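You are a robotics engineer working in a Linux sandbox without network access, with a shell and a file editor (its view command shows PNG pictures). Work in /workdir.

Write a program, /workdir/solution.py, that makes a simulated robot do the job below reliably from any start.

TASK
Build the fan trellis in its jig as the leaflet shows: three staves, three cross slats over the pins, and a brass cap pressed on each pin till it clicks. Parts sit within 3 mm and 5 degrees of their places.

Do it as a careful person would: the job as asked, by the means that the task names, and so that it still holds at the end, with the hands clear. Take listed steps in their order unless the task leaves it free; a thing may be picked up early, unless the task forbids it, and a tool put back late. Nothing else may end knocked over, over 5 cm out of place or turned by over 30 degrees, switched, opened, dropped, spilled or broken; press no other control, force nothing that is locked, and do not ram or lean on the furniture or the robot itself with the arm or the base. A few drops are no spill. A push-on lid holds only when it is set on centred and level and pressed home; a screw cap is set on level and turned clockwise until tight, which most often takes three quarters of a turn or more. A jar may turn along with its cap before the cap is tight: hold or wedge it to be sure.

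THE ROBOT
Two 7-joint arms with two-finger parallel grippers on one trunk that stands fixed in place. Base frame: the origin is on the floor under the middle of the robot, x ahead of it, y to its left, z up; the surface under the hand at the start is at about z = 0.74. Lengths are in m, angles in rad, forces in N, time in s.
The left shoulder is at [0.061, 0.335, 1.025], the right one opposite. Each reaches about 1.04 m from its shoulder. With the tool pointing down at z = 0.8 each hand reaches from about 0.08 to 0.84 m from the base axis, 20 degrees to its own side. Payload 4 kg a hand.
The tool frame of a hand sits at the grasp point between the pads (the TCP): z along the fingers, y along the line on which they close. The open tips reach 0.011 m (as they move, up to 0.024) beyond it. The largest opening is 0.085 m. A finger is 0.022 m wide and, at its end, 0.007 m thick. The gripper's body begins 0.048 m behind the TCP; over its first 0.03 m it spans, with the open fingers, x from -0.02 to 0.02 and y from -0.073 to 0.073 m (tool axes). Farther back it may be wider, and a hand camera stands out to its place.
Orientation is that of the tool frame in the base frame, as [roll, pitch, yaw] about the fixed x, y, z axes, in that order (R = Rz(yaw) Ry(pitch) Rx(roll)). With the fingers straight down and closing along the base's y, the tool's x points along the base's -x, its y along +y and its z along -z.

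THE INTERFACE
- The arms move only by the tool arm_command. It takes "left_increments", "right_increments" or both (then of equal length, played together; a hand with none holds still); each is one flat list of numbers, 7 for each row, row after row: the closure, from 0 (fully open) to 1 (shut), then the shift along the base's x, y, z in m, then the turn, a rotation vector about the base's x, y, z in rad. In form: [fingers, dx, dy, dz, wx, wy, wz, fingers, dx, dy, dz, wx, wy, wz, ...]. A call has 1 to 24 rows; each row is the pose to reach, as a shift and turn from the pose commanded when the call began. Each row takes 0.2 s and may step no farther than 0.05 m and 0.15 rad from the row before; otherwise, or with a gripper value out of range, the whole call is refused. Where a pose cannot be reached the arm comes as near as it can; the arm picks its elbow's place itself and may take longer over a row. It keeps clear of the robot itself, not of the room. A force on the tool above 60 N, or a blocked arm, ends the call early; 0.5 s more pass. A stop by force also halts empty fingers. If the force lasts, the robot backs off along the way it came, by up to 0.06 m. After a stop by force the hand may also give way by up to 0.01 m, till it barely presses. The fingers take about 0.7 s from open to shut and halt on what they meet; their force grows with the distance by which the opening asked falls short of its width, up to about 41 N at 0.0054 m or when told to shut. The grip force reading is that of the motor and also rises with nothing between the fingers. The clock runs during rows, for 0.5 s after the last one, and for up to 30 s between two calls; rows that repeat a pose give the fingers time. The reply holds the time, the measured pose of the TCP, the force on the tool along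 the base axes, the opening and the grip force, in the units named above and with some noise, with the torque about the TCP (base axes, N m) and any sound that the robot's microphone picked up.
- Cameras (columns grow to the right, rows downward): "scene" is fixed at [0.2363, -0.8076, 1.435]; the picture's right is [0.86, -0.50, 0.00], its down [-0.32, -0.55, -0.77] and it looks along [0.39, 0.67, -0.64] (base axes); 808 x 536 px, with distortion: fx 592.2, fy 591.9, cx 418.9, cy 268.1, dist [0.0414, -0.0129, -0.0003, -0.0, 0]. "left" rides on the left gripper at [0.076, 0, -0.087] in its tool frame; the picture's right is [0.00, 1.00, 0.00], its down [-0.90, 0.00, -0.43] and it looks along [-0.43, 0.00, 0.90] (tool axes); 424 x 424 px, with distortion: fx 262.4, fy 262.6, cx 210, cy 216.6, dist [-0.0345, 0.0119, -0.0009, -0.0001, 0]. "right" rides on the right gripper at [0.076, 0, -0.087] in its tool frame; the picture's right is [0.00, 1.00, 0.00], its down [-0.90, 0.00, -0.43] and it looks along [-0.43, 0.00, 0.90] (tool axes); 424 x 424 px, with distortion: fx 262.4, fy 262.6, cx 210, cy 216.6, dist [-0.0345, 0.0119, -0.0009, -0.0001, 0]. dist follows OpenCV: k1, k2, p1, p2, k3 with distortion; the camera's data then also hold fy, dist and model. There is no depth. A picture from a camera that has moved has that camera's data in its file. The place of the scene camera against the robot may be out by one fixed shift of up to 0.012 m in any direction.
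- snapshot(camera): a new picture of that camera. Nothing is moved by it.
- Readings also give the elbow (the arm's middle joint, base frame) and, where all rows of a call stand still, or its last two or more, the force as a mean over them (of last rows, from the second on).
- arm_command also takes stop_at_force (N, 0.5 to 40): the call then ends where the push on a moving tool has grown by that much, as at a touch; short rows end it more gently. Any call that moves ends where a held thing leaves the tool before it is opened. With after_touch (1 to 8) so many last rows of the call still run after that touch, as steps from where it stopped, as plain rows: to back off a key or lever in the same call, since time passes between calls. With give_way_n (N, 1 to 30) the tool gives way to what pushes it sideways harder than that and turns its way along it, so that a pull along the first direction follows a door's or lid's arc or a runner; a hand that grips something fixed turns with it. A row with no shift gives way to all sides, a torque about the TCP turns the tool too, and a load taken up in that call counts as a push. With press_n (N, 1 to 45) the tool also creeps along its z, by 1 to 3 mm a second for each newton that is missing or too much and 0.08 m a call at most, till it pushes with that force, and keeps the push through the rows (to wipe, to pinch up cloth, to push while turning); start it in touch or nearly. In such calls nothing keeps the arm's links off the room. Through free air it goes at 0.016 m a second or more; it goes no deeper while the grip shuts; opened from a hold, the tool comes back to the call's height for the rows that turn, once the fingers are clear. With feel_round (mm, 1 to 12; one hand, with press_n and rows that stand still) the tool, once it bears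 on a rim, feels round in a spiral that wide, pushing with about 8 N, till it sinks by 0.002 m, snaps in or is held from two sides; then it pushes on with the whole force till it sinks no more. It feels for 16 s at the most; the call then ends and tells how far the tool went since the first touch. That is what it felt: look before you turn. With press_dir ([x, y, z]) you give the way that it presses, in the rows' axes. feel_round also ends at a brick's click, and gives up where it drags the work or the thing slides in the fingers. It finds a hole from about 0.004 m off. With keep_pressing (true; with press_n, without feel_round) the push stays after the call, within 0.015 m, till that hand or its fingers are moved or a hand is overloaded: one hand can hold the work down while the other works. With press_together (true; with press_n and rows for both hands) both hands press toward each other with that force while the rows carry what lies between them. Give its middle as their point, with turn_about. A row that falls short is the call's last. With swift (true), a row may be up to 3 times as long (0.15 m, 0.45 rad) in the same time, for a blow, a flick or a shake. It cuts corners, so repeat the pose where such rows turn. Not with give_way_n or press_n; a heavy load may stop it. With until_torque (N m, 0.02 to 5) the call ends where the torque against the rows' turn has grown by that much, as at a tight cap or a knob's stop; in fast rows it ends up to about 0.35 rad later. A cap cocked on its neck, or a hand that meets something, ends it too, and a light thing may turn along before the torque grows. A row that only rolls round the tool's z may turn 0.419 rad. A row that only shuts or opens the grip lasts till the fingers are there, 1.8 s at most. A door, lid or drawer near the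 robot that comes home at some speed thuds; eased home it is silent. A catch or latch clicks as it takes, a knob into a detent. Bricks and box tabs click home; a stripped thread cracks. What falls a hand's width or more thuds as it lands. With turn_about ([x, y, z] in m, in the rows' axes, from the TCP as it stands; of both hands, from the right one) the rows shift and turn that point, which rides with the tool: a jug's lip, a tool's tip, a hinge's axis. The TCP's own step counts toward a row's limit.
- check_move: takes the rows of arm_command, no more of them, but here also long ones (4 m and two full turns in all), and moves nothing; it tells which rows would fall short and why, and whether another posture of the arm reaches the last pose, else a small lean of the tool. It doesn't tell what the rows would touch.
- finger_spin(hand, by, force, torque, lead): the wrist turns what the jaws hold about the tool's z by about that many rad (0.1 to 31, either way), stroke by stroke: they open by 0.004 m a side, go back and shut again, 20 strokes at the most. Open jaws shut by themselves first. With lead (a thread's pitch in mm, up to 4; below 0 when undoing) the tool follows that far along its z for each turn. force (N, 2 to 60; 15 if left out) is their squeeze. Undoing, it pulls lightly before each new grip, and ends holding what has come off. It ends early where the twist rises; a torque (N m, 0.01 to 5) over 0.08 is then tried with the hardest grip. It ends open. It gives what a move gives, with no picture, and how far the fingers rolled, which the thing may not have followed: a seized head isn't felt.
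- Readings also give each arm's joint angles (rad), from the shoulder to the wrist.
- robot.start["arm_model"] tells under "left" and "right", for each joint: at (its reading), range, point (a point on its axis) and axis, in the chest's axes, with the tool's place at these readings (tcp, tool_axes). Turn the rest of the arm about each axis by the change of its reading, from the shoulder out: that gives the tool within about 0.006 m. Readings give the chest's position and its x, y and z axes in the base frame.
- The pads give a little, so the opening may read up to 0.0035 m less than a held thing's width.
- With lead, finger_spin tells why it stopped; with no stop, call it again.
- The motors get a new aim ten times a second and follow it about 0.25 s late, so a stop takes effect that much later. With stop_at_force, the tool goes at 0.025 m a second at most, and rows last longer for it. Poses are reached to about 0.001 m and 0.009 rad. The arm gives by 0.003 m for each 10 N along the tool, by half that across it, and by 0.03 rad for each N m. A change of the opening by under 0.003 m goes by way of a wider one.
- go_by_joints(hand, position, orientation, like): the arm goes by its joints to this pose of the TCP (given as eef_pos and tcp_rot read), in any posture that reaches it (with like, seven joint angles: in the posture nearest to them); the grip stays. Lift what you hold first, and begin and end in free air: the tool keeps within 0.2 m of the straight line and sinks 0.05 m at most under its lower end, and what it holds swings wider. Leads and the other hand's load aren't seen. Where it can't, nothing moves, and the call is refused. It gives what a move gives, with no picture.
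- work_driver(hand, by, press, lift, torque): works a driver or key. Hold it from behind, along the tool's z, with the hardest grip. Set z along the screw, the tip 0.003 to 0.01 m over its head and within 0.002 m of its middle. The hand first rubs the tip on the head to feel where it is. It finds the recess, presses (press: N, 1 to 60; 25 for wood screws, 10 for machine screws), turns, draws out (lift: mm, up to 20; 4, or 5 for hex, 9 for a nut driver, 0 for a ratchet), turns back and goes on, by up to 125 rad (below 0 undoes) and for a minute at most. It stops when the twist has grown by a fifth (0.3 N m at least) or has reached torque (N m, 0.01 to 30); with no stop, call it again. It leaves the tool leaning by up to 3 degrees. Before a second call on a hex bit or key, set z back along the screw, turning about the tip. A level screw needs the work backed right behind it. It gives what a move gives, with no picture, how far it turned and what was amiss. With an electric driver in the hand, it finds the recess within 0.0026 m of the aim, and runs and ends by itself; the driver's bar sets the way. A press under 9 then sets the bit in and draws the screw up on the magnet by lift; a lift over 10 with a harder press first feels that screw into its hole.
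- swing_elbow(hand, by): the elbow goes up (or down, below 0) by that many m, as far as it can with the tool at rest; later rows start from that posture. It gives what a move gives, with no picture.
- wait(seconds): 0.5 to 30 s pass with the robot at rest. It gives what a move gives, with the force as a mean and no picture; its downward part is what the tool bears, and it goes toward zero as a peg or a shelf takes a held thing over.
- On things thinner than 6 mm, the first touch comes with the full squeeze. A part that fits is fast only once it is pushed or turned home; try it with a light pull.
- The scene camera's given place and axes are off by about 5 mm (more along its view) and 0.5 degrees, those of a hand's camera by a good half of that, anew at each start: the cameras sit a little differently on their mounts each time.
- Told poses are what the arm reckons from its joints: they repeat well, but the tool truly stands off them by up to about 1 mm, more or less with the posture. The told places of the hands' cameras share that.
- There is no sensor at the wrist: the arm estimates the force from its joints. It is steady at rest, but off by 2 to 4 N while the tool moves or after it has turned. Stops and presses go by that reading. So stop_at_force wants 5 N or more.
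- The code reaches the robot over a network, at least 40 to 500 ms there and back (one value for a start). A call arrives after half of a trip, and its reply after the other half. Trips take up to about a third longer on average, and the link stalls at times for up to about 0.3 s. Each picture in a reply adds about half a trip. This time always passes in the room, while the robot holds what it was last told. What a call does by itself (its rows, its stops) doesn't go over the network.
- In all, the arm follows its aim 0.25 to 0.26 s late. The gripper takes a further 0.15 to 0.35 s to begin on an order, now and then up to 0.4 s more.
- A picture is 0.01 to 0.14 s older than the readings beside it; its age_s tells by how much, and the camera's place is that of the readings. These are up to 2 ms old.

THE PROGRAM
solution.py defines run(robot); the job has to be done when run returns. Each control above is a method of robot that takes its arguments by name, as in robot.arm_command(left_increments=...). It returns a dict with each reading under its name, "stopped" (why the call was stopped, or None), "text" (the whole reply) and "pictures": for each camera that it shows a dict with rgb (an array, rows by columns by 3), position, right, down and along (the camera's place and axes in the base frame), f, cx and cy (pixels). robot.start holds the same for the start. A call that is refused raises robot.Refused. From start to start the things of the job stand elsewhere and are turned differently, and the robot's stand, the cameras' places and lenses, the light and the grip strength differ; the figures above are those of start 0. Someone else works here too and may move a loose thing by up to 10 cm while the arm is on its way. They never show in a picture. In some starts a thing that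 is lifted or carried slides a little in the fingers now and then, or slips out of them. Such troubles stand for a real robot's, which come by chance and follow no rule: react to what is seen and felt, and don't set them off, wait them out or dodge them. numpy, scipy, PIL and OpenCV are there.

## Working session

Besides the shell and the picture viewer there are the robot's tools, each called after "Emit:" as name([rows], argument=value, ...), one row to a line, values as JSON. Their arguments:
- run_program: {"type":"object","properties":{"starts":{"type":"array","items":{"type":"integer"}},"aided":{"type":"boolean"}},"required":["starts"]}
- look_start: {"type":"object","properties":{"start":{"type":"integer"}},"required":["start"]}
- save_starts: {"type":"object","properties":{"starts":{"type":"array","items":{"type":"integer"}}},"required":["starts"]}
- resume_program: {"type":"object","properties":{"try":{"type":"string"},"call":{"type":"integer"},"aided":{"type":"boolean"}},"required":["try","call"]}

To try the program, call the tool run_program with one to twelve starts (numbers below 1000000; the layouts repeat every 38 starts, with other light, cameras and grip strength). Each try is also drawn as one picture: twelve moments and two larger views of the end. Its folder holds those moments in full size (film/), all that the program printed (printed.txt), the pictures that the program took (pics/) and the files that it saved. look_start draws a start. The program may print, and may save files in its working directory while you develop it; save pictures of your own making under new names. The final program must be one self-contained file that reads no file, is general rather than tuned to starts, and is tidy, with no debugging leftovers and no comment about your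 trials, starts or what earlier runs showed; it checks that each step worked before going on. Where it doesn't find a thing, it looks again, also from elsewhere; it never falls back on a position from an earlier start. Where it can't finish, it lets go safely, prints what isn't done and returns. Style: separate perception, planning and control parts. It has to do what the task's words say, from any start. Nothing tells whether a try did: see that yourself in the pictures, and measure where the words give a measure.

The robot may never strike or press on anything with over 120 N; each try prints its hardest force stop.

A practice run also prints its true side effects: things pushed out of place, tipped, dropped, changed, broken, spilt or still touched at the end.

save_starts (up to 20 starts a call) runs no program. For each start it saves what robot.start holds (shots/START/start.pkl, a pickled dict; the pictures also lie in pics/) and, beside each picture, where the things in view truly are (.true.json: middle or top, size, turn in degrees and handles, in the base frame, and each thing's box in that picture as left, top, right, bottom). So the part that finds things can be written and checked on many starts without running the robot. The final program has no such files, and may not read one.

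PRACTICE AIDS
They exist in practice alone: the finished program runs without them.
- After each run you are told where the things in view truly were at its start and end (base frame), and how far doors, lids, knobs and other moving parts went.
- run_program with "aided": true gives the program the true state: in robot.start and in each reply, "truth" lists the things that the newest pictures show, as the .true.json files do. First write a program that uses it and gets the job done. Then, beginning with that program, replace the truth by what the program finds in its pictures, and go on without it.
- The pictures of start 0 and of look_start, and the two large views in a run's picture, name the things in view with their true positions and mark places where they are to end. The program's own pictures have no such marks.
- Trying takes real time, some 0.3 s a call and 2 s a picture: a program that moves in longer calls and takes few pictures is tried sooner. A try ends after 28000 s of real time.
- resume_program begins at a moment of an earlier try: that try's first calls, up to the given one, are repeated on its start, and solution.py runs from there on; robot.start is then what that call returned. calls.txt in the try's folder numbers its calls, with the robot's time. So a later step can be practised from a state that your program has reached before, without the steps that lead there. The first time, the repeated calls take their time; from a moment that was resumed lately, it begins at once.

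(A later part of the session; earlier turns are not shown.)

```bash
cd /workdir; cat src/40_detect.py
```

```text
CAMERA_SLACK = slack((3, 3, 5), 0.3)


def calibrate(views, jig=None):
    """Finds a camera's true seat from the finger pads in its pictures, and from the jig if given."""
    camera = views[0].camera
    pads = Body(make_gripper(views[0].gap), np.eye(4), hand=camera.hand)
    if jig is None:
        loose = {camera: (CAMERA_MOUNT, CAMERA_SLACK * (1, 1, 1, 0.1, 0.1, 1))}
        return fit(views, [pads], loose, reaches=(24, 14, 8, 4, 2))
    loose = {camera: (CAMERA_MOUNT, CAMERA_SLACK), jig: (jig.local, slack(5, 2))}
    return fit(views, [pads, jig], loose, reaches=(5, 3, 2, 2))


class TopView:
    """Several views laid out on the work surface: rows run along x, columns along y."""

    CORNER = np.array([0.16, -0.76])
    CELL = 2 * MM
    SIZE = (430, 760)

    def __init__(self, views):
        grid = np.dstack([*(np.indices(self.SIZE) * self.CELL + self.CORNER[:, None, None]),
                          np.full(self.SIZE, JIG_Z - 3 * MM)]).astype(np.float32)
        sums, weights = np.zeros((*self.SIZE, 4), np.float32), np.full(self.SIZE, 1e-9, np.float32)
        for camera in dict.fromkeys(view.camera for view in views):
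            layers = []
            for view in (v for v in views if v.camera is camera):
                pixels = view.project(grid)
                steep = (view.eye[2, 3] - JIG_Z) / norm(grid - view.eye[:3, 3])
                layers.append((view.sample(pixels), view.shows(pixels) * steep ** 16))
            if camera.references is None:
                camera.references = self._references(np.vstack([c[weight > 0][::7] for c, weight in layers]))
            for colours, weight in layers:
                sums += self._classes(colours, *camera.references) * weight[..., None]
                weights += weight
        self.known = (weights > 1e-8).astype(np.float32)
        self.green, self.white, self.dark, self.redwood = cv2.split(sums / weights[..., None])

    @staticmethod
    def _references(colours):
        """The colours of the table and of the green board in one camera."""
        low, high = np.percentile(colours[:, RED], (3, 75))
        level = (colours[:, RED] - low) / (high - low)
        return np.median(colours[level > 0.75], 0), np.median(colours[level < 0.25], 0)

    @staticmethod
    def _classes(colours, table, board):
        span = max(table[RED] - board[RED], 0.15)
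        redness = (colours[..., RED] - board[RED]) / span
        blue = colours[..., LIGHT] - colours[..., GOLD]
        pale = np.clip((0.65 * min(board[GOLD], table[GOLD]) - colours[..., GOLD]) / 0.05 + 0.5, 0, 1)
        white = pale * np.clip((blue - table[LIGHT] + table[GOLD] + 0.15) / 0.2, 0, 1)
        green = np.clip((0.45 - redness) / 0.2, 0, 1) * (1 - white)
        disc = cv2.getStructuringElement(cv2.MORPH_ELLIPSE, (17, 17))
        dark = np.clip(cv2.morphologyEx(colours[..., LIGHT], cv2.MORPH_BLACKHAT, disc) - 0.3, 0, 1) * (redness < 0.9)
        ridge = cv2.morphologyEx(redness, cv2.MORPH_TOPHAT, disc)
        redwood = np.clip(np.minimum(redness - 1.1, ridge - 0.15) / 0.35, 0, 1)
        return np.dstack([green, white, dark, redwood])

    def best(self, layers, angles, coarse=1):
        """For each cell the best score of some templates over all angles, and the angle that has it.

        A layer is a map and its template: convex polygons, each with its total weight.
        """
        cell = self.CELL * coarse
        radius = int(max(norm(p[:, :2]).max() for _, template in layers for p, _ in template) / cell) + 2
        maps = [cv2.blur(image.astype(np.float32), (2 * coarse - 1,) * 2)[::coarse, ::coarse] for image, _ in layers]
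        top, top_angle = np.full(maps[0].shape, -np.inf), np.zeros(maps[0].shape)
        for angle in angles:
            score = 0
            for image, (_, template) in zip(maps, layers):
                kernel = np.zeros((2 * radius + 1,) * 2, np.float32)
                for polygon, weight in template:
                    corners = (carry(turn(z=angle), polygon)[:, 1::-1] / cell + radius) * 16
                    patch = cv2.fillConvexPoly(np.zeros_like(kernel), cv2.convexHull(corners.astype(np.int32)), 1, shift=4)
                    kernel += patch * (weight / patch.sum())
                score = score + cv2.filter2D(image, -1, kernel, borderType=cv2.BORDER_CONSTANT)
            top_angle[score > top] = angle
            top = np.maximum(top, score)
        return top, top_angle

    def peaks(self, layers, angles, coarse=1, apart=(0.1, 0.1)):
        """Yields the score and the pose at z = 0 of the best matches, the best first."""
        top, top_angle = self.best(layers, angles, coarse)
        places = np.dstack(np.indices(top.shape)) * self.CELL * coarse + self.CORNER
        while top.max() > 0:
            index = np.unravel_index(top.argmax(), top.shape)
            pose = shift(*places[index]) @ turn(z=top_angle[index])
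            yield top[index], pose
            top[np.all(np.abs((places - places[index]) @ pose[:2, :2]) < apart, -1)] = 0


def showing(views, body, most=3):
    """The views that show most of a body, from nearest."""
    points = carry(body.pose, body.shape.samples[::7])
    worth = [view.shows(view.project(points)).mean() / norm(view.eye[:3, 3] - body.place) for view in views]
    return [views[i] for i in np.argsort(worth)[::-1][:most] if worth[i] > 0]


def refine(views, body, give, others=(), reaches=(7, 4, 2, 2)):
    return fit(views, [body], {body: (body.local, give)}, others, reaches)


def shove(views, body, shifts, others):
    """Moves a body by the one of some shifts that the views bear out best; gives its contrast."""
    outlines = [o for o in (Outline(view, [body], others) for view in views) if len(o.body)]
    contrast = sum((o.contrast(shifts @ o.view.local[:3, :3].T if body.hand else shifts) for o in outlines), -norm(shifts))
    body.local = shift(*shifts[contrast.argmax()]) @ body.local
    return contrast.max()


def find_board(top, views):
    template = [(rectangle(160, 420, 0), 1.0)]
    for _, pose in itertools.islice(top.peaks([(top.green, template)], np.arange(-12, 13, 2) * DEG, 2), 1):
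        board = Body(BOARD, pose @ shift(z=BOARD_Z))
        if refine(views, board, slack((10, 10, 0.1), (0.01, 0.01, 2)), reaches=(12, 6, 3)).share() > 0.25:
            return board
    return None


def find_jig(top, views, built=(), others=()):
    """The jig's pose, or None; `built` is what already lies in it."""
    plate = [(rectangle(170, 115, 0), 2.0), (rectangle(186, 131, 0), -1.4)]
    blocks = [(solid.points, 1 / 18) for solid in JIG.solids[1:]]
    layers = [(top.white - 0.3 * top.known, plate), (top.dark, blocks)]
    found = []
    for _, pose in itertools.islice(top.peaks(layers, np.arange(0, 360, 3) * DEG, 2), 3):
        for way in (0, np.pi):
            jig = Body(JIG, pose @ shift(z=JIG_Z) @ turn(z=way))
            parts = [Body(part.shape, part.local, jig) for part in built] + list(others)
            match = refine(showing(views, jig, 4), jig, slack((10, 10, 1), (1, 1, 4)), parts, (12, 7, 4, 2, 2))
            found.append((min(match.share(match.material == DARK), match.share()), jig.local))
        share, pose = max(found, key=lambda f: f[0])
        if share > 0.45:
            return pose
    return None


def resting_z(points, below):
    """The height of the highest surface under each point, among the table and some bodies."""
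    heights = np.full(len(points), TABLE_Z)
    sky = np.r_[points[:, :2].mean(0), 100.0]
    rays = unit(np.c_[points[:, :2], heights] - sky)
    for body in below:
        back = inverse(body.pose)
        for solid in body.shape.solids:
            heights = np.maximum(heights, sky[2] + rays[:, 2] * solid.entry(carry(back, sky), rays @ back[:3, :3].T))
    return heights


def telling(match):
    """How well the outline is borne out, above all the parts that tell a stave's kind and way round."""
    ends = np.abs(match.local[:, 0]) > 125 * MM
    return match.evidence(ends | (match.material != REDWOOD)) + 0.15 * match.evidence()


def best_guess(views, guesses, shifts, give, others, reaches, finalists):
    """The match and the body that the views bear out best, of several guesses at one thing."""
    ranked = sorted(guesses, key=lambda body: -shove(views, body, shifts, others))
    fitted = [(refine(views, body, give, others, reaches), body) for body in ranked[:finalists]]
    return max(fitted, key=lambda pair: telling(pair[0]))


def identify_stave(views, pose, others, reach):
    """The match and the stave that best explain a bar seen within `reach` mm along this pose."""
    bar, give = Body(PINNED, pose), slack((6, 4, 2), (1.5, 1.5, 2))
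    match = refine(views, bar, give * (0.1, 1, 1, 0.01, 1, 1), others, (10, 7, 4, 2))
    if match.share() < 0.35:
        return match, bar
    guesses = [Body(shape, bar.pose @ turn(z=way) @ turn(x=roll))
               for shape in STAVES for way in (0, np.pi) for roll in np.arange(4) * np.pi / 2]
    return best_guess(views, guesses, np.outer(steps(reach, 1) * MM, bar.pose[:3, 0]), give, others, (5, 3, 2, 2), 3)


def identify_slat(views, slat, others):
    slat = Body(slat.shape, slat.pose)
    shove(views, slat, box(steps(6, 1.5), steps(6, 1.5), steps(8, 4)), others)
    return refine(views, slat, slack((4, 4, 2), (1, 2, 3)), others, (6, 3, 2, 2)), slat


def identify_cap(views, place, others):
    """The match and the cap, upright, lying or upside down, that best explain what is at a place."""
    ball = Body(CAP, shift(*place))
    shove(views, ball, box(steps(8, 1), steps(8, 1), steps(10, 2)), others)
    found = []
    for tilt, count in ((0, 1), (90, 16), (150, 8), (180, 1)):
        guesses = [Body(CAP, ball.pose @ turn(z=2 * np.pi * k / count) @ turn(y=tilt * DEG)) for k in range(count)]
        found.append(best_guess(views, guesses, box(*[steps(3, 1)] * 3), slack(3, (4, 4, 0.01)), others, (3, 2, 2), 3))
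    return max(found, key=lambda pair: pair[0].evidence())


def overlap(body, other):
    """Whether two parts claim much the same room, so that they cannot both be there."""
    axis = np.outer(np.linspace(-0.9, 0.9, 19), (body.shape.corners[:, 0].max(), 0, 0))
    inside = other.shape.solids[0].distance(carry(inverse(other.pose) @ body.pose, axis)) < 1 * MM
    return other.shape not in (JIG, BOARD) and inside.mean() > 0.2


def plainest(found, known, most):
    """The best borne out of some (evidence, body) pairs, each thing once."""
    chosen = []
    for _, body in sorted(found, key=lambda pair: -pair[0]):
        if not any(overlap(body, other) for other in known + chosen):
            chosen.append(body)
    return chosen[:most]


def find_staves(top, views, known, most):
    bar = [(rectangle(150, 5, 0), 1.0)]
    bar += [(rectangle(150, 2, 0) + (0, side * 15 * MM, 0), -0.3) for side in (-1, 1)]
    bar += [(rectangle(8, 5, 0) + (side * 160 * MM, 0, 0), -0.05) for side in (-1, 1)]
    peaks = top.peaks([(top.redwood, bar)], np.arange(0, 180, 2) * DEG, apart=(0.2, 0.012))
    found = []
    for score, pose in itertools.islice(peaks, 10):
        pose = pose @ shift(z=resting_z(carry(pose, box((-20, 0, 20), (0,), (0,))), known).max() + 6 * MM)
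        if score > 0.15 and all(norm(b.place[:2] - pose[:2, 3]) > 10 * MM for b in known if b.shape in STAVES):
            match, stave = identify_stave(showing(views, Body(PINNED, pose)), pose, known, 50)
            if match.share() > 0.55 and telling(match) > 0:
                found.append((telling(match), stave))
    return plainest(found, known, most)


def spots(view, image, diameter, least, heights):
    """Strengths and places of round bright spots of about this diameter, at the heights that a function gives."""
    sigma = 0.3 * diameter * view.focal[0] / (view.eye[2, 3] - JIG_Z)
    response = cv2.GaussianBlur(image, (0, 0), sigma) - cv2.GaussianBlur(image, (0, 0), 2.5 * sigma)
    rows, columns = np.nonzero((response > least) & (response >= cv2.dilate(response, np.ones((7, 7)))))
    pixels = np.c_[columns, rows].astype(float)
    keep = view.shows(pixels)
    if not keep.any():
        return []
    rays = np.c_[(pixels[keep] - view.centre) / view.focal, np.ones(keep.sum())]
    for _ in range(3):
        rays[:, :2] += (pixels[keep] - view.pixels(rays)) / view.focal
    rays, eye = rays @ view.eye[:3, :3].T, view.eye[:3, 3]
    places = eye + rays * ((JIG_Z - eye[2]) / np.minimum(rays[:, 2:], -0.1))
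    places = eye + rays * ((heights(places) - eye[2])[:, None] / np.minimum(rays[:, 2:], -0.1))
    cells = (places[:, :2] - TopView.CORNER) / TopView.CELL
    within = np.all((cells > 0) & (cells < TopView.SIZE), 1)
    return list(zip(response[rows, columns][keep][within], places[within]))


def distinct(found, apart):
    """The places of the strongest spots, one for each cluster."""
    places = []
    for _, place in sorted(found, key=lambda spot: -spot[0]):
        if all(norm(place[:2] - other[:2]) > apart for other in places):
            places.append(place)
    return places


def find_slats(views, known, shapes):
    """Slats are told by two dark holes the right way apart, then by their outline."""
    def ringed(view, place):
        ring = np.vstack([place, place + lathe([(6.5, 0)], sides=10)])
        light = view.sample(view.project(ring)[None])[0, :, LIGHT]
        return np.sort(light[1:])[1] - light[0] > 0.2 and np.ptp(np.sort(light[1:])[2:]) < 0.45

    holes = distinct([(strength, place) for view in views for strength, place in spots(
        view, -view.colours[..., LIGHT], 7 * MM, 0.12, lambda p: np.full(len(p), JIG_Z)) if ringed(view, place)], 3 * MM)
    slats = []
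    for shape in shapes:
        spacing, guesses = 2 * pin_place(1, SLATS.index(shape))[1], []
        for a, b in itertools.combinations(holes[:40], 2):
            if abs(norm(a - b) - spacing) < 2 * MM + 0.06 * spacing:
                under = resting_z(np.linspace(a, b, 41), known)
                height = (under[:21].max() + under[20:].max()) / 2 + 4 * MM
                slat = Body(shape, shift(*(a + b)[:2] / 2, height) @ turn(z=np.arctan2(*(a - b)[1::-1])))
                guesses.append((shove(showing(views, slat, 2), slat, box(steps(6, 2), steps(6, 2), (0,)), known), slat))
        found = []
        for guess in plainest(guesses, known + slats, 3):
            match, slat = identify_slat(showing(views, guess, 2), guess, known)
            ends = (np.abs(match.local[:, 0]) > spacing / 2) & (match.material == PINE)
            if min(match.share(), match.share(ends), match.share(match.material == HOLLOW)) > 0.4:
                found.append((match.evidence(), slat))
        slats += plainest(found, known + slats, 1)
    return slats


def find_caps(views, known):
    """Brass spots that are no pins and no known caps, as upright caps, the plainest first."""
    glints = [spot for view in views for spot in spots(
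        view, view.colours[..., GOLD] - 0.7 * np.maximum(view.colours[..., RED], 0), 15 * MM, 0.13,
        lambda p: resting_z(p, known) + 7.5 * MM)]
    brass = [carry(body.pose, solid.middle) for body in known for solid in body.shape.solids if solid.material == BRASS]
    found = []
    for place in distinct(glints, 9 * MM)[:50]:
        cap = Body(CAP, shift(*place))
        near, shifts = showing(views, cap, 2), box(steps(8, 1), steps(8, 1), (0,))
        shifts[:, 2] = resting_z(place + shifts, known) + 7.5 * MM - place[2]
        shove(near, cap, shifts, known)
        share = refine(near, cap, slack((4, 4, 2), 0.1), known, (2, 2)).share()
        if share > 0.4 and all(norm(cap.place[:2] - other[:2]) > 9 * MM for other in brass):
            found.append((share, cap))
    return plainest(found, known, 12)


class Bench:
    """What is known to lie on the table: board, jig, the parts built in by slot, the loose parts."""

    def __init__(self):
        self.board = self.jig = None
        self.built, self.loose = {}, []

    def bodies(self, but=None):
        return [body for body in (self.board, self.jig, *self.built.values(), *self.loose) if body and body is not but]

    def find_fixtures(self, top, views, load=None):
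        """Finds the board and the jig; tells whether both are known now."""
        self.board = self.board or find_board(top, views)
        pose = find_jig(top, views, self.built.values(), [load] if load else [])
        if pose is not None:
            self.jig = self.jig or Body(JIG, pose)
            self.jig.local = pose
        return self.board is not None and pose is not None

    def find_parts(self, top, views):
        self.loose = []
        refine(views, self.board, slack((10, 10, 0.01), (0.001, 0.001, 1)), self.bodies())
        for slot, part in list(self.built.items()):
            if part.shape is not CAP and not self.bears_out(showing(views, part), part):
                del self.built[slot]
        shapes = [slot.shape for slot in self.built]
        self.loose += find_slats(views, self.bodies(), [shape for shape in SLATS if shape not in shapes])
        missing = 3 - sum(shape in STAVES for shape in shapes)
        self.loose += find_staves(top, views, self.bodies(), missing) if missing else []
        self.loose += find_caps(views, self.bodies())

    def bears_out(self, views, part):
        copy = Body(part.shape, part.pose)
        return refine(views, copy, slack(1, 0.3), self.bodies(part), (3, 2)).share() > 0.3

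    def identify(self, views, part):
        """Finds out from close views just how a loose part lies; tells whether it is there."""
        others = self.bodies(part)
        if part.shape is CAP:
            match, found = identify_cap(views, part.place, others)
        elif part.shape in STAVES:
            match, found = identify_stave(views, part.pose, others, 20)
        else:
            match, found = identify_slat(views, part, others)
        return self._accept(part, found, match)

    def confirm(self, views, part):
        """Whether the newest view still shows a part where it was; its pose gains by that view."""
        found = Body(part.shape, part.pose)
        return self._accept(part, found, refine(views, found, slack(3, 1.5), self.bodies(part), (4, 2, 2)))

    def _accept(self, part, found, match):
        trace("accept", found.shape.name, match.share(), match.share(match.newest), match.seen(match.newest), found)
        if min(match.share(), match.share(match.newest) + 0.1) < 0.45:
            return False
        part.shape, part.local = found.shape, found.pose
        hover = part.place[2] - 7.5 * MM - resting_z(part.place[None], self.bodies(part))[0]
        if part.shape is CAP and abs(hover) < 3.5 * MM:
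            part.local = shift(z=-hover) @ part.local
        return True

    def track(self, views, load=None):
        """Fits the jig and what lies in it to close views; tells whether the newest bears that out."""
        jig, before = self.jig, self.jig.local
        others = self.bodies() + ([load] if load else [])
        parts = [part for part in self.built.values() if part.shape is not CAP]
        loose = {part: (part.local, slack((0.7, 0.4, 0.7), (0.5, 0.1, 0.15))) for part in parts}
        shove(views[-1:], jig, box(steps(9, 1), steps(9, 1), (0,)), others)
        match = fit(views, [jig] + parts, {jig: (jig.local, slack((3, 3, 1.5), 1)), **loose}, others)
        trace("track", match.share(), match.share(match.newest), match.share(match.newest & match.of(jig)), jig)
        if match.share(match.newest & match.of(jig)) > 0.55:
            return True
        jig.local = before
        for part, (local, _) in loose.items():
            part.local = local
        return False

    def track_load(self, views, load):
        """Fits how a part sits in the fingers; tells whether the views bear that out."""
        expected = load.local
        shove(views, load, box(steps(15, 0.5), (0,), steps(6, 1)), self.bodies())
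        give = slack((2, 0.4, 1), (0.3, 0.5 if load.shape is CAP else 2, 0.3))
        match = fit(views, [load], {load: (expected, give)}, self.bodies())
        trace("load", match.share(), match.seen(), offset(expected, load.local) / slack(1, 1), Body(load.shape, views[-1].told @ load.local))
        return match.share() > 0.35

    def seat(self, slot):
        """The pose that a part is to take, suited to how the staves have come to lie."""
        def pin(side):
            return carry(self.built[Slot(PINNED, side)].local, (PIN_XS[slot.row] * MM, 0, 20 * MM))[:2]

        local = slot.local
        if slot.shape is CAP:
            local[:2, 3] = pin(slot.side)
        elif slot.shape in SLATS:
            x, y = (pin(1) + pin(-1)) / 2
            notch = local[0, 3] + self.built[Slot(NOTCHED)].local[0, 3] - stave_slot(0)[0, 3]
            local[:2, 3] = np.clip(notch, x - 1.2 * MM, x + 1.2 * MM), y
        return self.jig.pose @ local

    def sits_in(self, part, slot):
        miss = inverse(self.seat(slot)) @ part.pose
        trace("sits", miss[:3, 3] / MM, rotvec(miss[:3, :3]) / DEG) if norm(miss[:3, 3]) < 0.03 else 0
        if slot.shape is CAP:
            return norm(miss[:2, 3]) < 3 * MM and abs(miss[2, 3]) < 7 * MM and miss[2, 2] > 0.9
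        ends = np.outer((-1, 1), (part.shape.corners[:, 0].max(), 0, 0))
        either_way = np.sign(miss[0, 0]) if slot.shape in SLATS else 1
        upright = abs(miss[2, 2]) if slot.shape in SLATS else miss[2, 2]
        return upright > np.cos(6 * DEG) and np.abs(carry(miss, ends * either_way) - ends).max() < 2.7 * MM

    def build_in(self, part, slot):
        self.loose.remove(part)
        self.built[slot] = Body(part.shape, inverse(self.jig.pose) @ part.pose, self.jig)
```

```bash
cd /workdir; cat src/50_plan.py
```

```text
# ==================================================================================================
# PLANNING
# ==================================================================================================

PARKING_Y = 0.57


def pointing_down(heading, lean=0.0):
    """Tool axes with the camera towards `heading` and the fingers leaning that way by `lean`."""
    return rot(z=heading) @ rot(x=np.pi) @ rot(y=lean)


class Chain:
    """One arm's seven joints."""

    EASY = np.array([0, 0.7, 0, 1.3, 0, 1.1, 0])
    SWIVEL = 2

    def __init__(self, model, chest):
        self.at, self.limits = np.array(model["at"]), np.array(model["range"])
        axes, points = unit(np.array(model["axis"])) @ chest[:3, :3].T, carry(chest, model["point"])
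        self.lines = np.stack([np.c_[axes, np.zeros(7)], np.c_[points, np.ones(7)]], -1)
        self.twists = np.zeros((7, 4, 4))
        self.twists[:, :3, :3], self.twists[:, :3, 3] = np.cross(np.eye(3), axes[:, None]), np.cross(points, axes)
        self.tool = chest @ frame_of(model["tool_axes"], model["tcp"])
        self.shoulder, self.side = points[1], np.sign(points[1, 1])
        self.stretch = norm(points[3] - points[1]) + norm(points[5] - points[3])
        self.hand_length = norm(self.tool[:3, 3] - points[5])

    def forward(self, joints):
        """The tool's pose and its Jacobian."""
        angles = (joints - self.at)[:, None, None]
        turns = np.eye(4) + np.sin(angles) * self.twists + (1 - np.cos(angles)) * (self.twists @ self.twists)
        links = np.array(list(itertools.accumulate(turns, np.matmul)))
        tool = links[-1] @ self.tool
        axes, points = (links @ self.lines)[:, :3].transpose(2, 0, 1)
        return tool, np.vstack([np.cross(axes, tool[:3, 3] - points).T, axes.T])

    def track(self, pose, joints, fixed=()):
        """The joints nearest to the given ones that reach a pose, or None."""
        for _ in range(30):
            tool, jacobian = self.forward(joints)
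            error = np.r_[pose[:3, 3] - tool[:3, 3], rotvec(pose[:3, :3] @ tool[:3, :3].T)]
            if np.abs(error).max() < 5e-4:
                return joints
            jacobian[:, list(fixed)] = 0
            step = jacobian.T @ np.linalg.solve(jacobian @ jacobian.T + 1e-4 * np.eye(6), error)
            joints = joints + step * min(1, 0.5 / np.abs(step).max())
        return None

    def allows(self, joints, margin):
        return joints is not None and np.all((joints > self.limits[:, 0] + margin) & (joints < self.limits[:, 1] - margin))

    def posture(self, pose):
        """The joints that reach a pose with the elbow up, or None."""
        joints = self.track(pose, self.EASY, [self.SWIVEL])
        if joints is not None:
            joints = (joints + np.pi) % (2 * np.pi) - np.pi
        return joints if self.allows(joints, 0.13) else None

    def azimuth(self, place):
        return np.arctan2(place[..., 1] - self.shoulder[1], place[..., 0] - self.shoulder[0])

    def strain(self, poses):
        """A quick cost of tool poses, for a stretched arm and a wound-up wrist."""
        wrist = poses[..., :3, 3] - self.hand_length * poses[..., :3, 2]
        spare = self.stretch - norm(wrist - self.shoulder)
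        heading = np.arctan2(poses[..., 0, 1], -poses[..., 1, 1])
        winding = np.arccos(np.cos(heading - self.azimuth(wrist))) / np.pi
        cost = np.square(np.maximum(1.2 - spare / 0.09, 0)) + 0.7 * winding ** 2 + 3 * winding ** 16
        own_side = np.minimum(wrist[..., 1] * self.side, poses[..., 1, 3] * self.side) > 0.21 - PARKING_Y
        return np.where((spare > 0.014) & (spare < 0.46) & own_side, cost, np.inf)


@lru_cache(maxsize=None)
def hand_points(gap):
    """Points all over the gripper, its camera and the wrist, in the tool frame."""
    solids = make_gripper(gap).solids + [Solid(lathe([(50, -82), (55, -350)], sides=8), DARK),
                                         Solid(box((30, 100), (-48, 48), (-190, -72)), DARK)]
    points = []
    for solid in solids:
        spacing = 2.5 * MM if solid.points[:, 2].max() > 0 else 15 * MM
        points += [np.linspace(a, b, int(norm(b - a) / spacing) + 2) for a, b, _, _ in solid.creases()]
    return np.unique(np.vstack(points).round(5), axis=0)


class Room:
    """The solids that a hand and its load have to keep clear of."""

    ENOUGH = 12 * MM
    NEAREST_X = 0.19
    # Heights are known better than places, so room above a level face counts several times.
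    ABOVE = 4

    def __init__(self, bench, but=None):
        bodies = bench.bodies(but) + ([Body(BACKDROP, bench.board.pose)] if bench.board else [])
        self.planes, spans = [], []
        for body in bodies:
            for solid in body.shape.solids:
                planes, corners = solid.planes @ inverse(body.pose), carry(body.pose, solid.points)
                self.planes.append(planes * np.where(planes[:, 2:3] > 0.98, self.ABOVE, 1))
                spans.append((corners.min(0) - self.ENOUGH, corners.max(0) + self.ENOUGH))
        self.lows, self.highs = np.reshape(spans, (-1, 2, 3)).transpose(1, 0, 2)
        tops = [carry(b.pose, b.shape.corners)[:, 2].max() for b in bodies if b.shape is not BACKDROP]
        self.travel_z = max(tops + [JIG_Z + 30 * MM]) + 18 * MM

    def clearance(self, points):
        least = min(self.ENOUGH, self.ABOVE * (points[:, 2].min() - TABLE_Z), points[:, 0].min() - self.NEAREST_X)
        for index in np.flatnonzero(np.all((self.highs > points.min(0)) & (self.lows < points.max(0)), 1)):
            near, planes = points[np.all((points > self.lows[index]) & (points < self.highs[index]), 1)], self.planes[index]
            if len(near):
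                least = min(least, (near @ planes[:, :3].T + planes[:, 3]).max(1).min())
        return least


def glide(start, end, step=0.045, long_way=False):
    """Poses a row apart from start to end; the turn is about the upright as far as it can be."""
    change = end[:3, :3] @ start[:3, :3].T
    twist = np.arctan2(change[1, 0] - change[0, 1], change[0, 0] + change[1, 1])
    tilt = rotvec(rot(z=-twist) @ change)
    twist -= np.copysign(2 * np.pi, twist) * long_way
    way = end[:3, 3] - start[:3, 3]
    count = int(max(norm(way) / step, np.hypot(twist, norm(tilt)) / 0.135)) + 1
    return [frame(rot(z=twist * t) @ rot(*tilt * t) @ start[:3, :3], start[:3, 3] + way * t)
            for t in np.arange(1, count + 1) / count]


def at_hub(chain, pose):
    """The pose moved to where the arm can turn its hand freely, with the wrist wound as before."""
    hub = np.array([0.5, 0.25 * chain.side, TABLE_Z + 0.19])
    axes = rot(z=chain.azimuth(hub) - chain.azimuth(pose[:3, 3] - chain.hand_length / 2 * pose[:3, 2])) @ pose[:3, :3]
    return frame(axes, hub + chain.hand_length / 2 * axes[:, 2] * (1, 1, 0))


def plan_route(chain, joints, start, goal, points, room):
    """Poses that lead up, across and down to a goal within the joints' ranges, or None."""
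    def lack(pose):
        return max(0, room.travel_z - carry(pose, points)[:, 2].min())

    def across(first, last, hub, long_way):
        if not hub:
            return glide(first, last, long_way=long_way)
        inward, outward = at_hub(chain, first), at_hub(chain, last)
        return glide(first, inward) + glide(inward, outward, long_way=long_way) + glide(outward, last)

    def passable(poses):
        now = joints
        margin = min(0.05, 0.5 * np.abs(joints[:, None] - chain.limits).min())
        for pose in poses:
            before, now = now, chain.track(pose, now)
            if not chain.allows(now, margin) or np.abs(now - before).max() > 0.6:
                return False
        return chain.allows(now, 0.09) and abs(now[chain.SWIVEL]) < 1.3

    for hub, long_way in itertools.product((False, True), repeat=2):
        first, last = (shift(z=lack(pose)) @ pose for pose in (start, goal))
        extra = shift(z=max(lack(pose) for pose in across(first, last, hub, long_way)))
        first, last = extra @ first, extra @ last
        cruise = across(first, last, hub, long_way)
        rise = glide(start, first, 0.02) + [first] if first[2, 3] > start[2, 3] + 1 * MM else [first]
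        poses = rise + cruise + [last] + glide(last, goal, 0.02)
        if all(room.clearance(carry(pose, points)) > 0 for pose in cruise) and passable(poses):
            return poses
    return None


def viewing(target, distance, heading, lean, above_middle=0.15):
    """The tool pose from which the camera shows a target a little above its picture's middle."""
    axes = pointing_down(heading, lean)
    return frame(axes, target - axes @ carry(CAMERA_MOUNT, distance * unit(np.array([0, -above_middle, 1]))))


def plan_overviews(chain, places, room):
    """For each place on the table a pose that looks down on it from high up, if there is one."""
    poses = []
    for x, y in places:
        target = np.array([x, y, TABLE_Z])
        options = (viewing(target, distance, chain.azimuth(target) * share, lean, 0.3)
                   for lean in (0.35, 0.55, 0.15) for share in (0.3, 1) for distance in (0.35, 0.3))
        poses += itertools.islice((pose for pose in options if np.isfinite(chain.strain(pose))
                                   and chain.posture(pose) is not None
                                   and room.clearance(carry(pose, hand_points(FULL_GAP))) > 0), 1)
    return poses


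def plan_view(chain, start, target, distance, slant, earlier, room):
    """A handy pose that shows a target from another side than the earlier views did, or None."""
    options = [viewing(target, distance * farther, heading, lean) for farther in (1, 1.3)
               for heading in np.arange(0, 360, 20) * DEG for lean in (-0.15, 0.1, 0.35, 0.65, 0.9)]
    poses = np.array(options)
    eyes = (poses @ CAMERA_MOUNT)[:, :3, 3]
    sights = unit(eyes - target)
    turning = np.arccos(np.clip((np.einsum("nij,ij->n", poses[:, :3, :3], start[:3, :3]) - 1) / 2, -1, 1))
    costs = (chain.strain(poses) + 0.5 * turning + 4 * (np.arccos(sights[:, 2]) - slant) ** 2
             + 4 * norm(eyes - target) / distance)
    for view in earlier:
        apart = np.arccos(np.clip(sights @ unit(view.eye[:3, 3] - target), -1, 1))
        costs += 8 * np.maximum(0.6 - apart, 0)
    for index in np.argsort(costs)[:np.isfinite(costs).sum()]:
        points = carry(poses[index], hand_points(FULL_GAP))
        if points[:, 2].min() > room.travel_z and room.clearance(points) > 0 and chain.posture(poses[index]) is not None:
            return poses[index]
    return None


def turned(pose, count):
    """The pose at even turns about its own z."""
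    return np.array([pose @ turn(z=2 * np.pi * k / count) for k in range(count)])


class Lie:
    """How a part lies: frames to grip it in (z up, y across the jaws) and its pose in them.

    `tip` turns such a frame so that the part, once let go, settles a side nearer to upright.
    """

    def __init__(self, part):
        pose = part.pose
        if part.shape is CAP:
            angle = np.arccos(np.clip(pose[2, 2], -1, 1))
            on_end = abs(pose[2, 2]) > np.cos(18 * DEG)
            angle = np.pi * round(angle / np.pi) if on_end else angle
            self.frames = turned(shift(*part.place) @ turn(z=0 if on_end else np.arctan2(pose[1, 2], pose[0, 2])),
                                 24 if on_end else 1)
            self.local, self.tip = turn(y=angle), turn(y=-min(angle, 80 * DEG))
        else:
            across = unit(np.cross(UP, pose[:3, 0]))
            level = frame_of([pose[:3, 0], across, np.cross(pose[:3, 0], across)], part.place)
            quarters = round(offset(level, pose)[3] / (np.pi / 2))
            angle = np.pi / 2 * (quarters % 2 if part.shape in SLATS else quarters)
            self.frames = turned(level, 1)
            self.local, self.tip = turn(x=angle), turn(x=-65 * DEG * np.sign(angle))
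        self.shape, self.upright = part.shape, angle == 0


@dataclass
class Grasp:
    """The tool's pose in a frame of a Lie, the part's width there, and the opening to come with."""
    cost: float
    tool: np.ndarray
    width: float
    opening: float


def grasps_of(lie):
    section = np.vstack([carry(lie.local, solid.points) for solid in lie.shape.solids
                         if solid.points[:, 0].min() < 0 < solid.points[:, 0].max()])
    low, high = section.min(0), section.max(0)
    width = high[1] - low[1]
    pad = make_gripper(round(width, 3)).solids[0].points
    if lie.shape is CAP:
        alongs, lowest = {0: 0, 4: 2, -4: 2}, 2.5 if lie.upright else 1.2
    else:
        alongs, lowest = {x: abs(x) / 30 for x in (0, 21, -21, 35, -35)}, 1.5
    grasps = []
    for heading, lean in itertools.product((0, np.pi), (0, 9, -9, 18, -18, 26, -26, 34, -34)):
        tool = frame(pointing_down(heading, lean * DEG))
        depth = carry(tool, pad)[:, 2].min() - low[2]
        for along, higher, (play, play_cost) in itertools.product(alongs, (0, 3), ((14, 0), (7, 1.5))):
            pose = shift(along * MM, (low[1] + high[1]) / 2) @ tool
            pose = pose @ shift(z=(depth - (lowest + higher) * MM) / np.cos(lean * DEG))
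            cost = (lean / (20 if lie.upright else 30)) ** 2 + alongs[along] + higher + play_cost
            grasps.append(Grasp(cost, pose, width, round(width + play * MM, 3)))
    return grasps


@dataclass
class Transfer:
    """An arm grips a part in the frame `start` and brings that frame to `end`."""
    arm: object
    grasp: Grasp
    start: np.ndarray
    end: np.ndarray


def cheapest(chain, frames, costs, grasp, room, bound=np.inf):
    """The least cost under `bound` of a grasp in one of some frames, and that frame or None."""
    tools = frames @ grasp.tool
    costs = costs + chain.strain(tools)
    points = np.vstack([hand_points(grasp.opening), hand_points(round(grasp.width, 3))])
    best = None
    for index in np.argsort(costs)[:60]:
        if costs[index] >= bound:
            break
        clearance = room.clearance(carry(tools[index], points))
        cost = costs[index] + 8 * max(0, 1 - clearance / (6 * MM)) ** 2
        if clearance > 0.3 * MM and cost < bound and all(
                chain.posture(shift(z=lift) @ tools[index]) is not None for lift in (0, 0.07)):
            bound, best = cost, frames[index]
    return bound, best


def plan_transfer(arms, lie, ends, room):
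    """The cheapest transfer, or None; `ends` gives the frames and costs to end in for a grasp."""
    options = [(grasp.cost + arm.chain.strain(lie.frames @ grasp.tool).min(), arm, grasp)
               for grasp in grasps_of(lie) for arm in arms]
    bound, best = np.inf, None
    for least, arm, grasp in sorted(options, key=lambda option: option[0]):
        if least >= bound:
            break
        taking, start = cheapest(arm.chain, lie.frames, grasp.cost, grasp, room, bound)
        if start is not None:
            frames, costs = ends(grasp)
            bound, end = cheapest(arm.chain, frames, costs + taking, grasp, room, bound)
            best = best if end is None else Transfer(arm, grasp, start, end)
    trace("plan", bound, best and (best.arm.hand, best.grasp.cost, np.arccos(-best.grasp.tool[2, 2]) / DEG, best.grasp.opening))
    return best


def seatings(seat, shape):
    """The poses that are as good as the seat itself, by the part's symmetry."""
    return turned(seat, 24 if shape is CAP else 2 if shape in SLATS else 1)


def free_spots(bench, shape, but=None):
    """Frames on bare, flat places of the board and the table near it: places by headings."""
    cell, first = 4 * MM, bench.board.place[:2] - (0.36, 0.52)
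    grid = np.dstack([*(np.indices((130, 260)) * cell + first[:, None, None]), np.zeros((130, 260))])
    heights = np.pad(resting_z(grid.reshape(-1, 3), bench.bodies(but)).reshape(130, 260)[1:-1, 1:-1], 1)
    headings = turned(np.eye(4), 12)
    footprint = box(steps(shape.corners[:, 0].max() / MM + 20, 7), steps(28, 7), (0,))
    places = grid[::6, ::6].reshape(-1, 3)
    frames = np.tile(headings, (len(places), 1, 1, 1))
    frames[..., :3, 3] = places[:, None]
    free = np.zeros(frames.shape[:2], bool)
    for k, heading in enumerate(headings):
        index = ((places[:, None] + carry(heading, footprint))[..., :2] - first) / cell
        index = np.clip(index.round().astype(int), 0, np.array(heights.shape) - 1)
        under = heights[index[..., 0], index[..., 1]]
        frames[:, k, 2, 3] = under.max(1)
        free[:, k] = (np.ptp(under, axis=1) < 1 * MM) & (np.abs(under.max(1) - TABLE_Z) < 12 * MM)
    return frames, free


def settings_down(lie, tip, spots, costs):
    """The `ends` for setting a part down, turned by `tip`, as low as the hand lets it come."""
    bottom = carry(tip @ lie.local, lie.shape.corners)[:, 2].min()

    def ends(grasp):
        fall = max(0, bottom + 1.2 * MM - carry(tip @ grasp.tool, hand_points(grasp.opening))[:, 2].min())
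        return spots @ shift(z=fall - bottom) @ tip, costs + fall / (2 * MM)

    return ends


def plan_regrasp(arms, bench, part, slot, shunned):
    """A transfer to a free spot that leaves a part righted, or handier for its slot; or None."""
    room, lie = Room(bench, part), Lie(part)
    spots, free = free_spots(bench, part.shape, part)
    seats, righted = seatings(bench.seat(slot), part.shape), Lie(Body(part.shape, np.eye(4)))
    onward = np.full(free.shape, np.inf)
    for arm, grasp in itertools.product(arms, grasps_of(righted)[::4]):
        cost, _ = cheapest(arm.chain, seats, grasp.cost, grasp, room, onward.min() + 3)
        if _ is not None:
            onward = np.minimum(onward, cost + arm.chain.strain(spots @ grasp.tool))
    if part.shape is CAP:
        onward[:] = onward.min(1, keepdims=True)
    usable = free & np.isfinite(onward)
    if not usable.any():
        return None
    spots, costs = spots[usable], onward[usable] + shunned(spots[usable][:, :3, 3])
    costs += 3 * norm(spots[:, :3, 3] - part.place)
    for tip in [np.eye(4)] if lie.upright else [lie.tip, np.eye(4)]:
        transfer = plan_transfer(arms, lie, settings_down(lie, tip, spots, costs - costs.min()), room)
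        if transfer:
            return transfer
    return None
```

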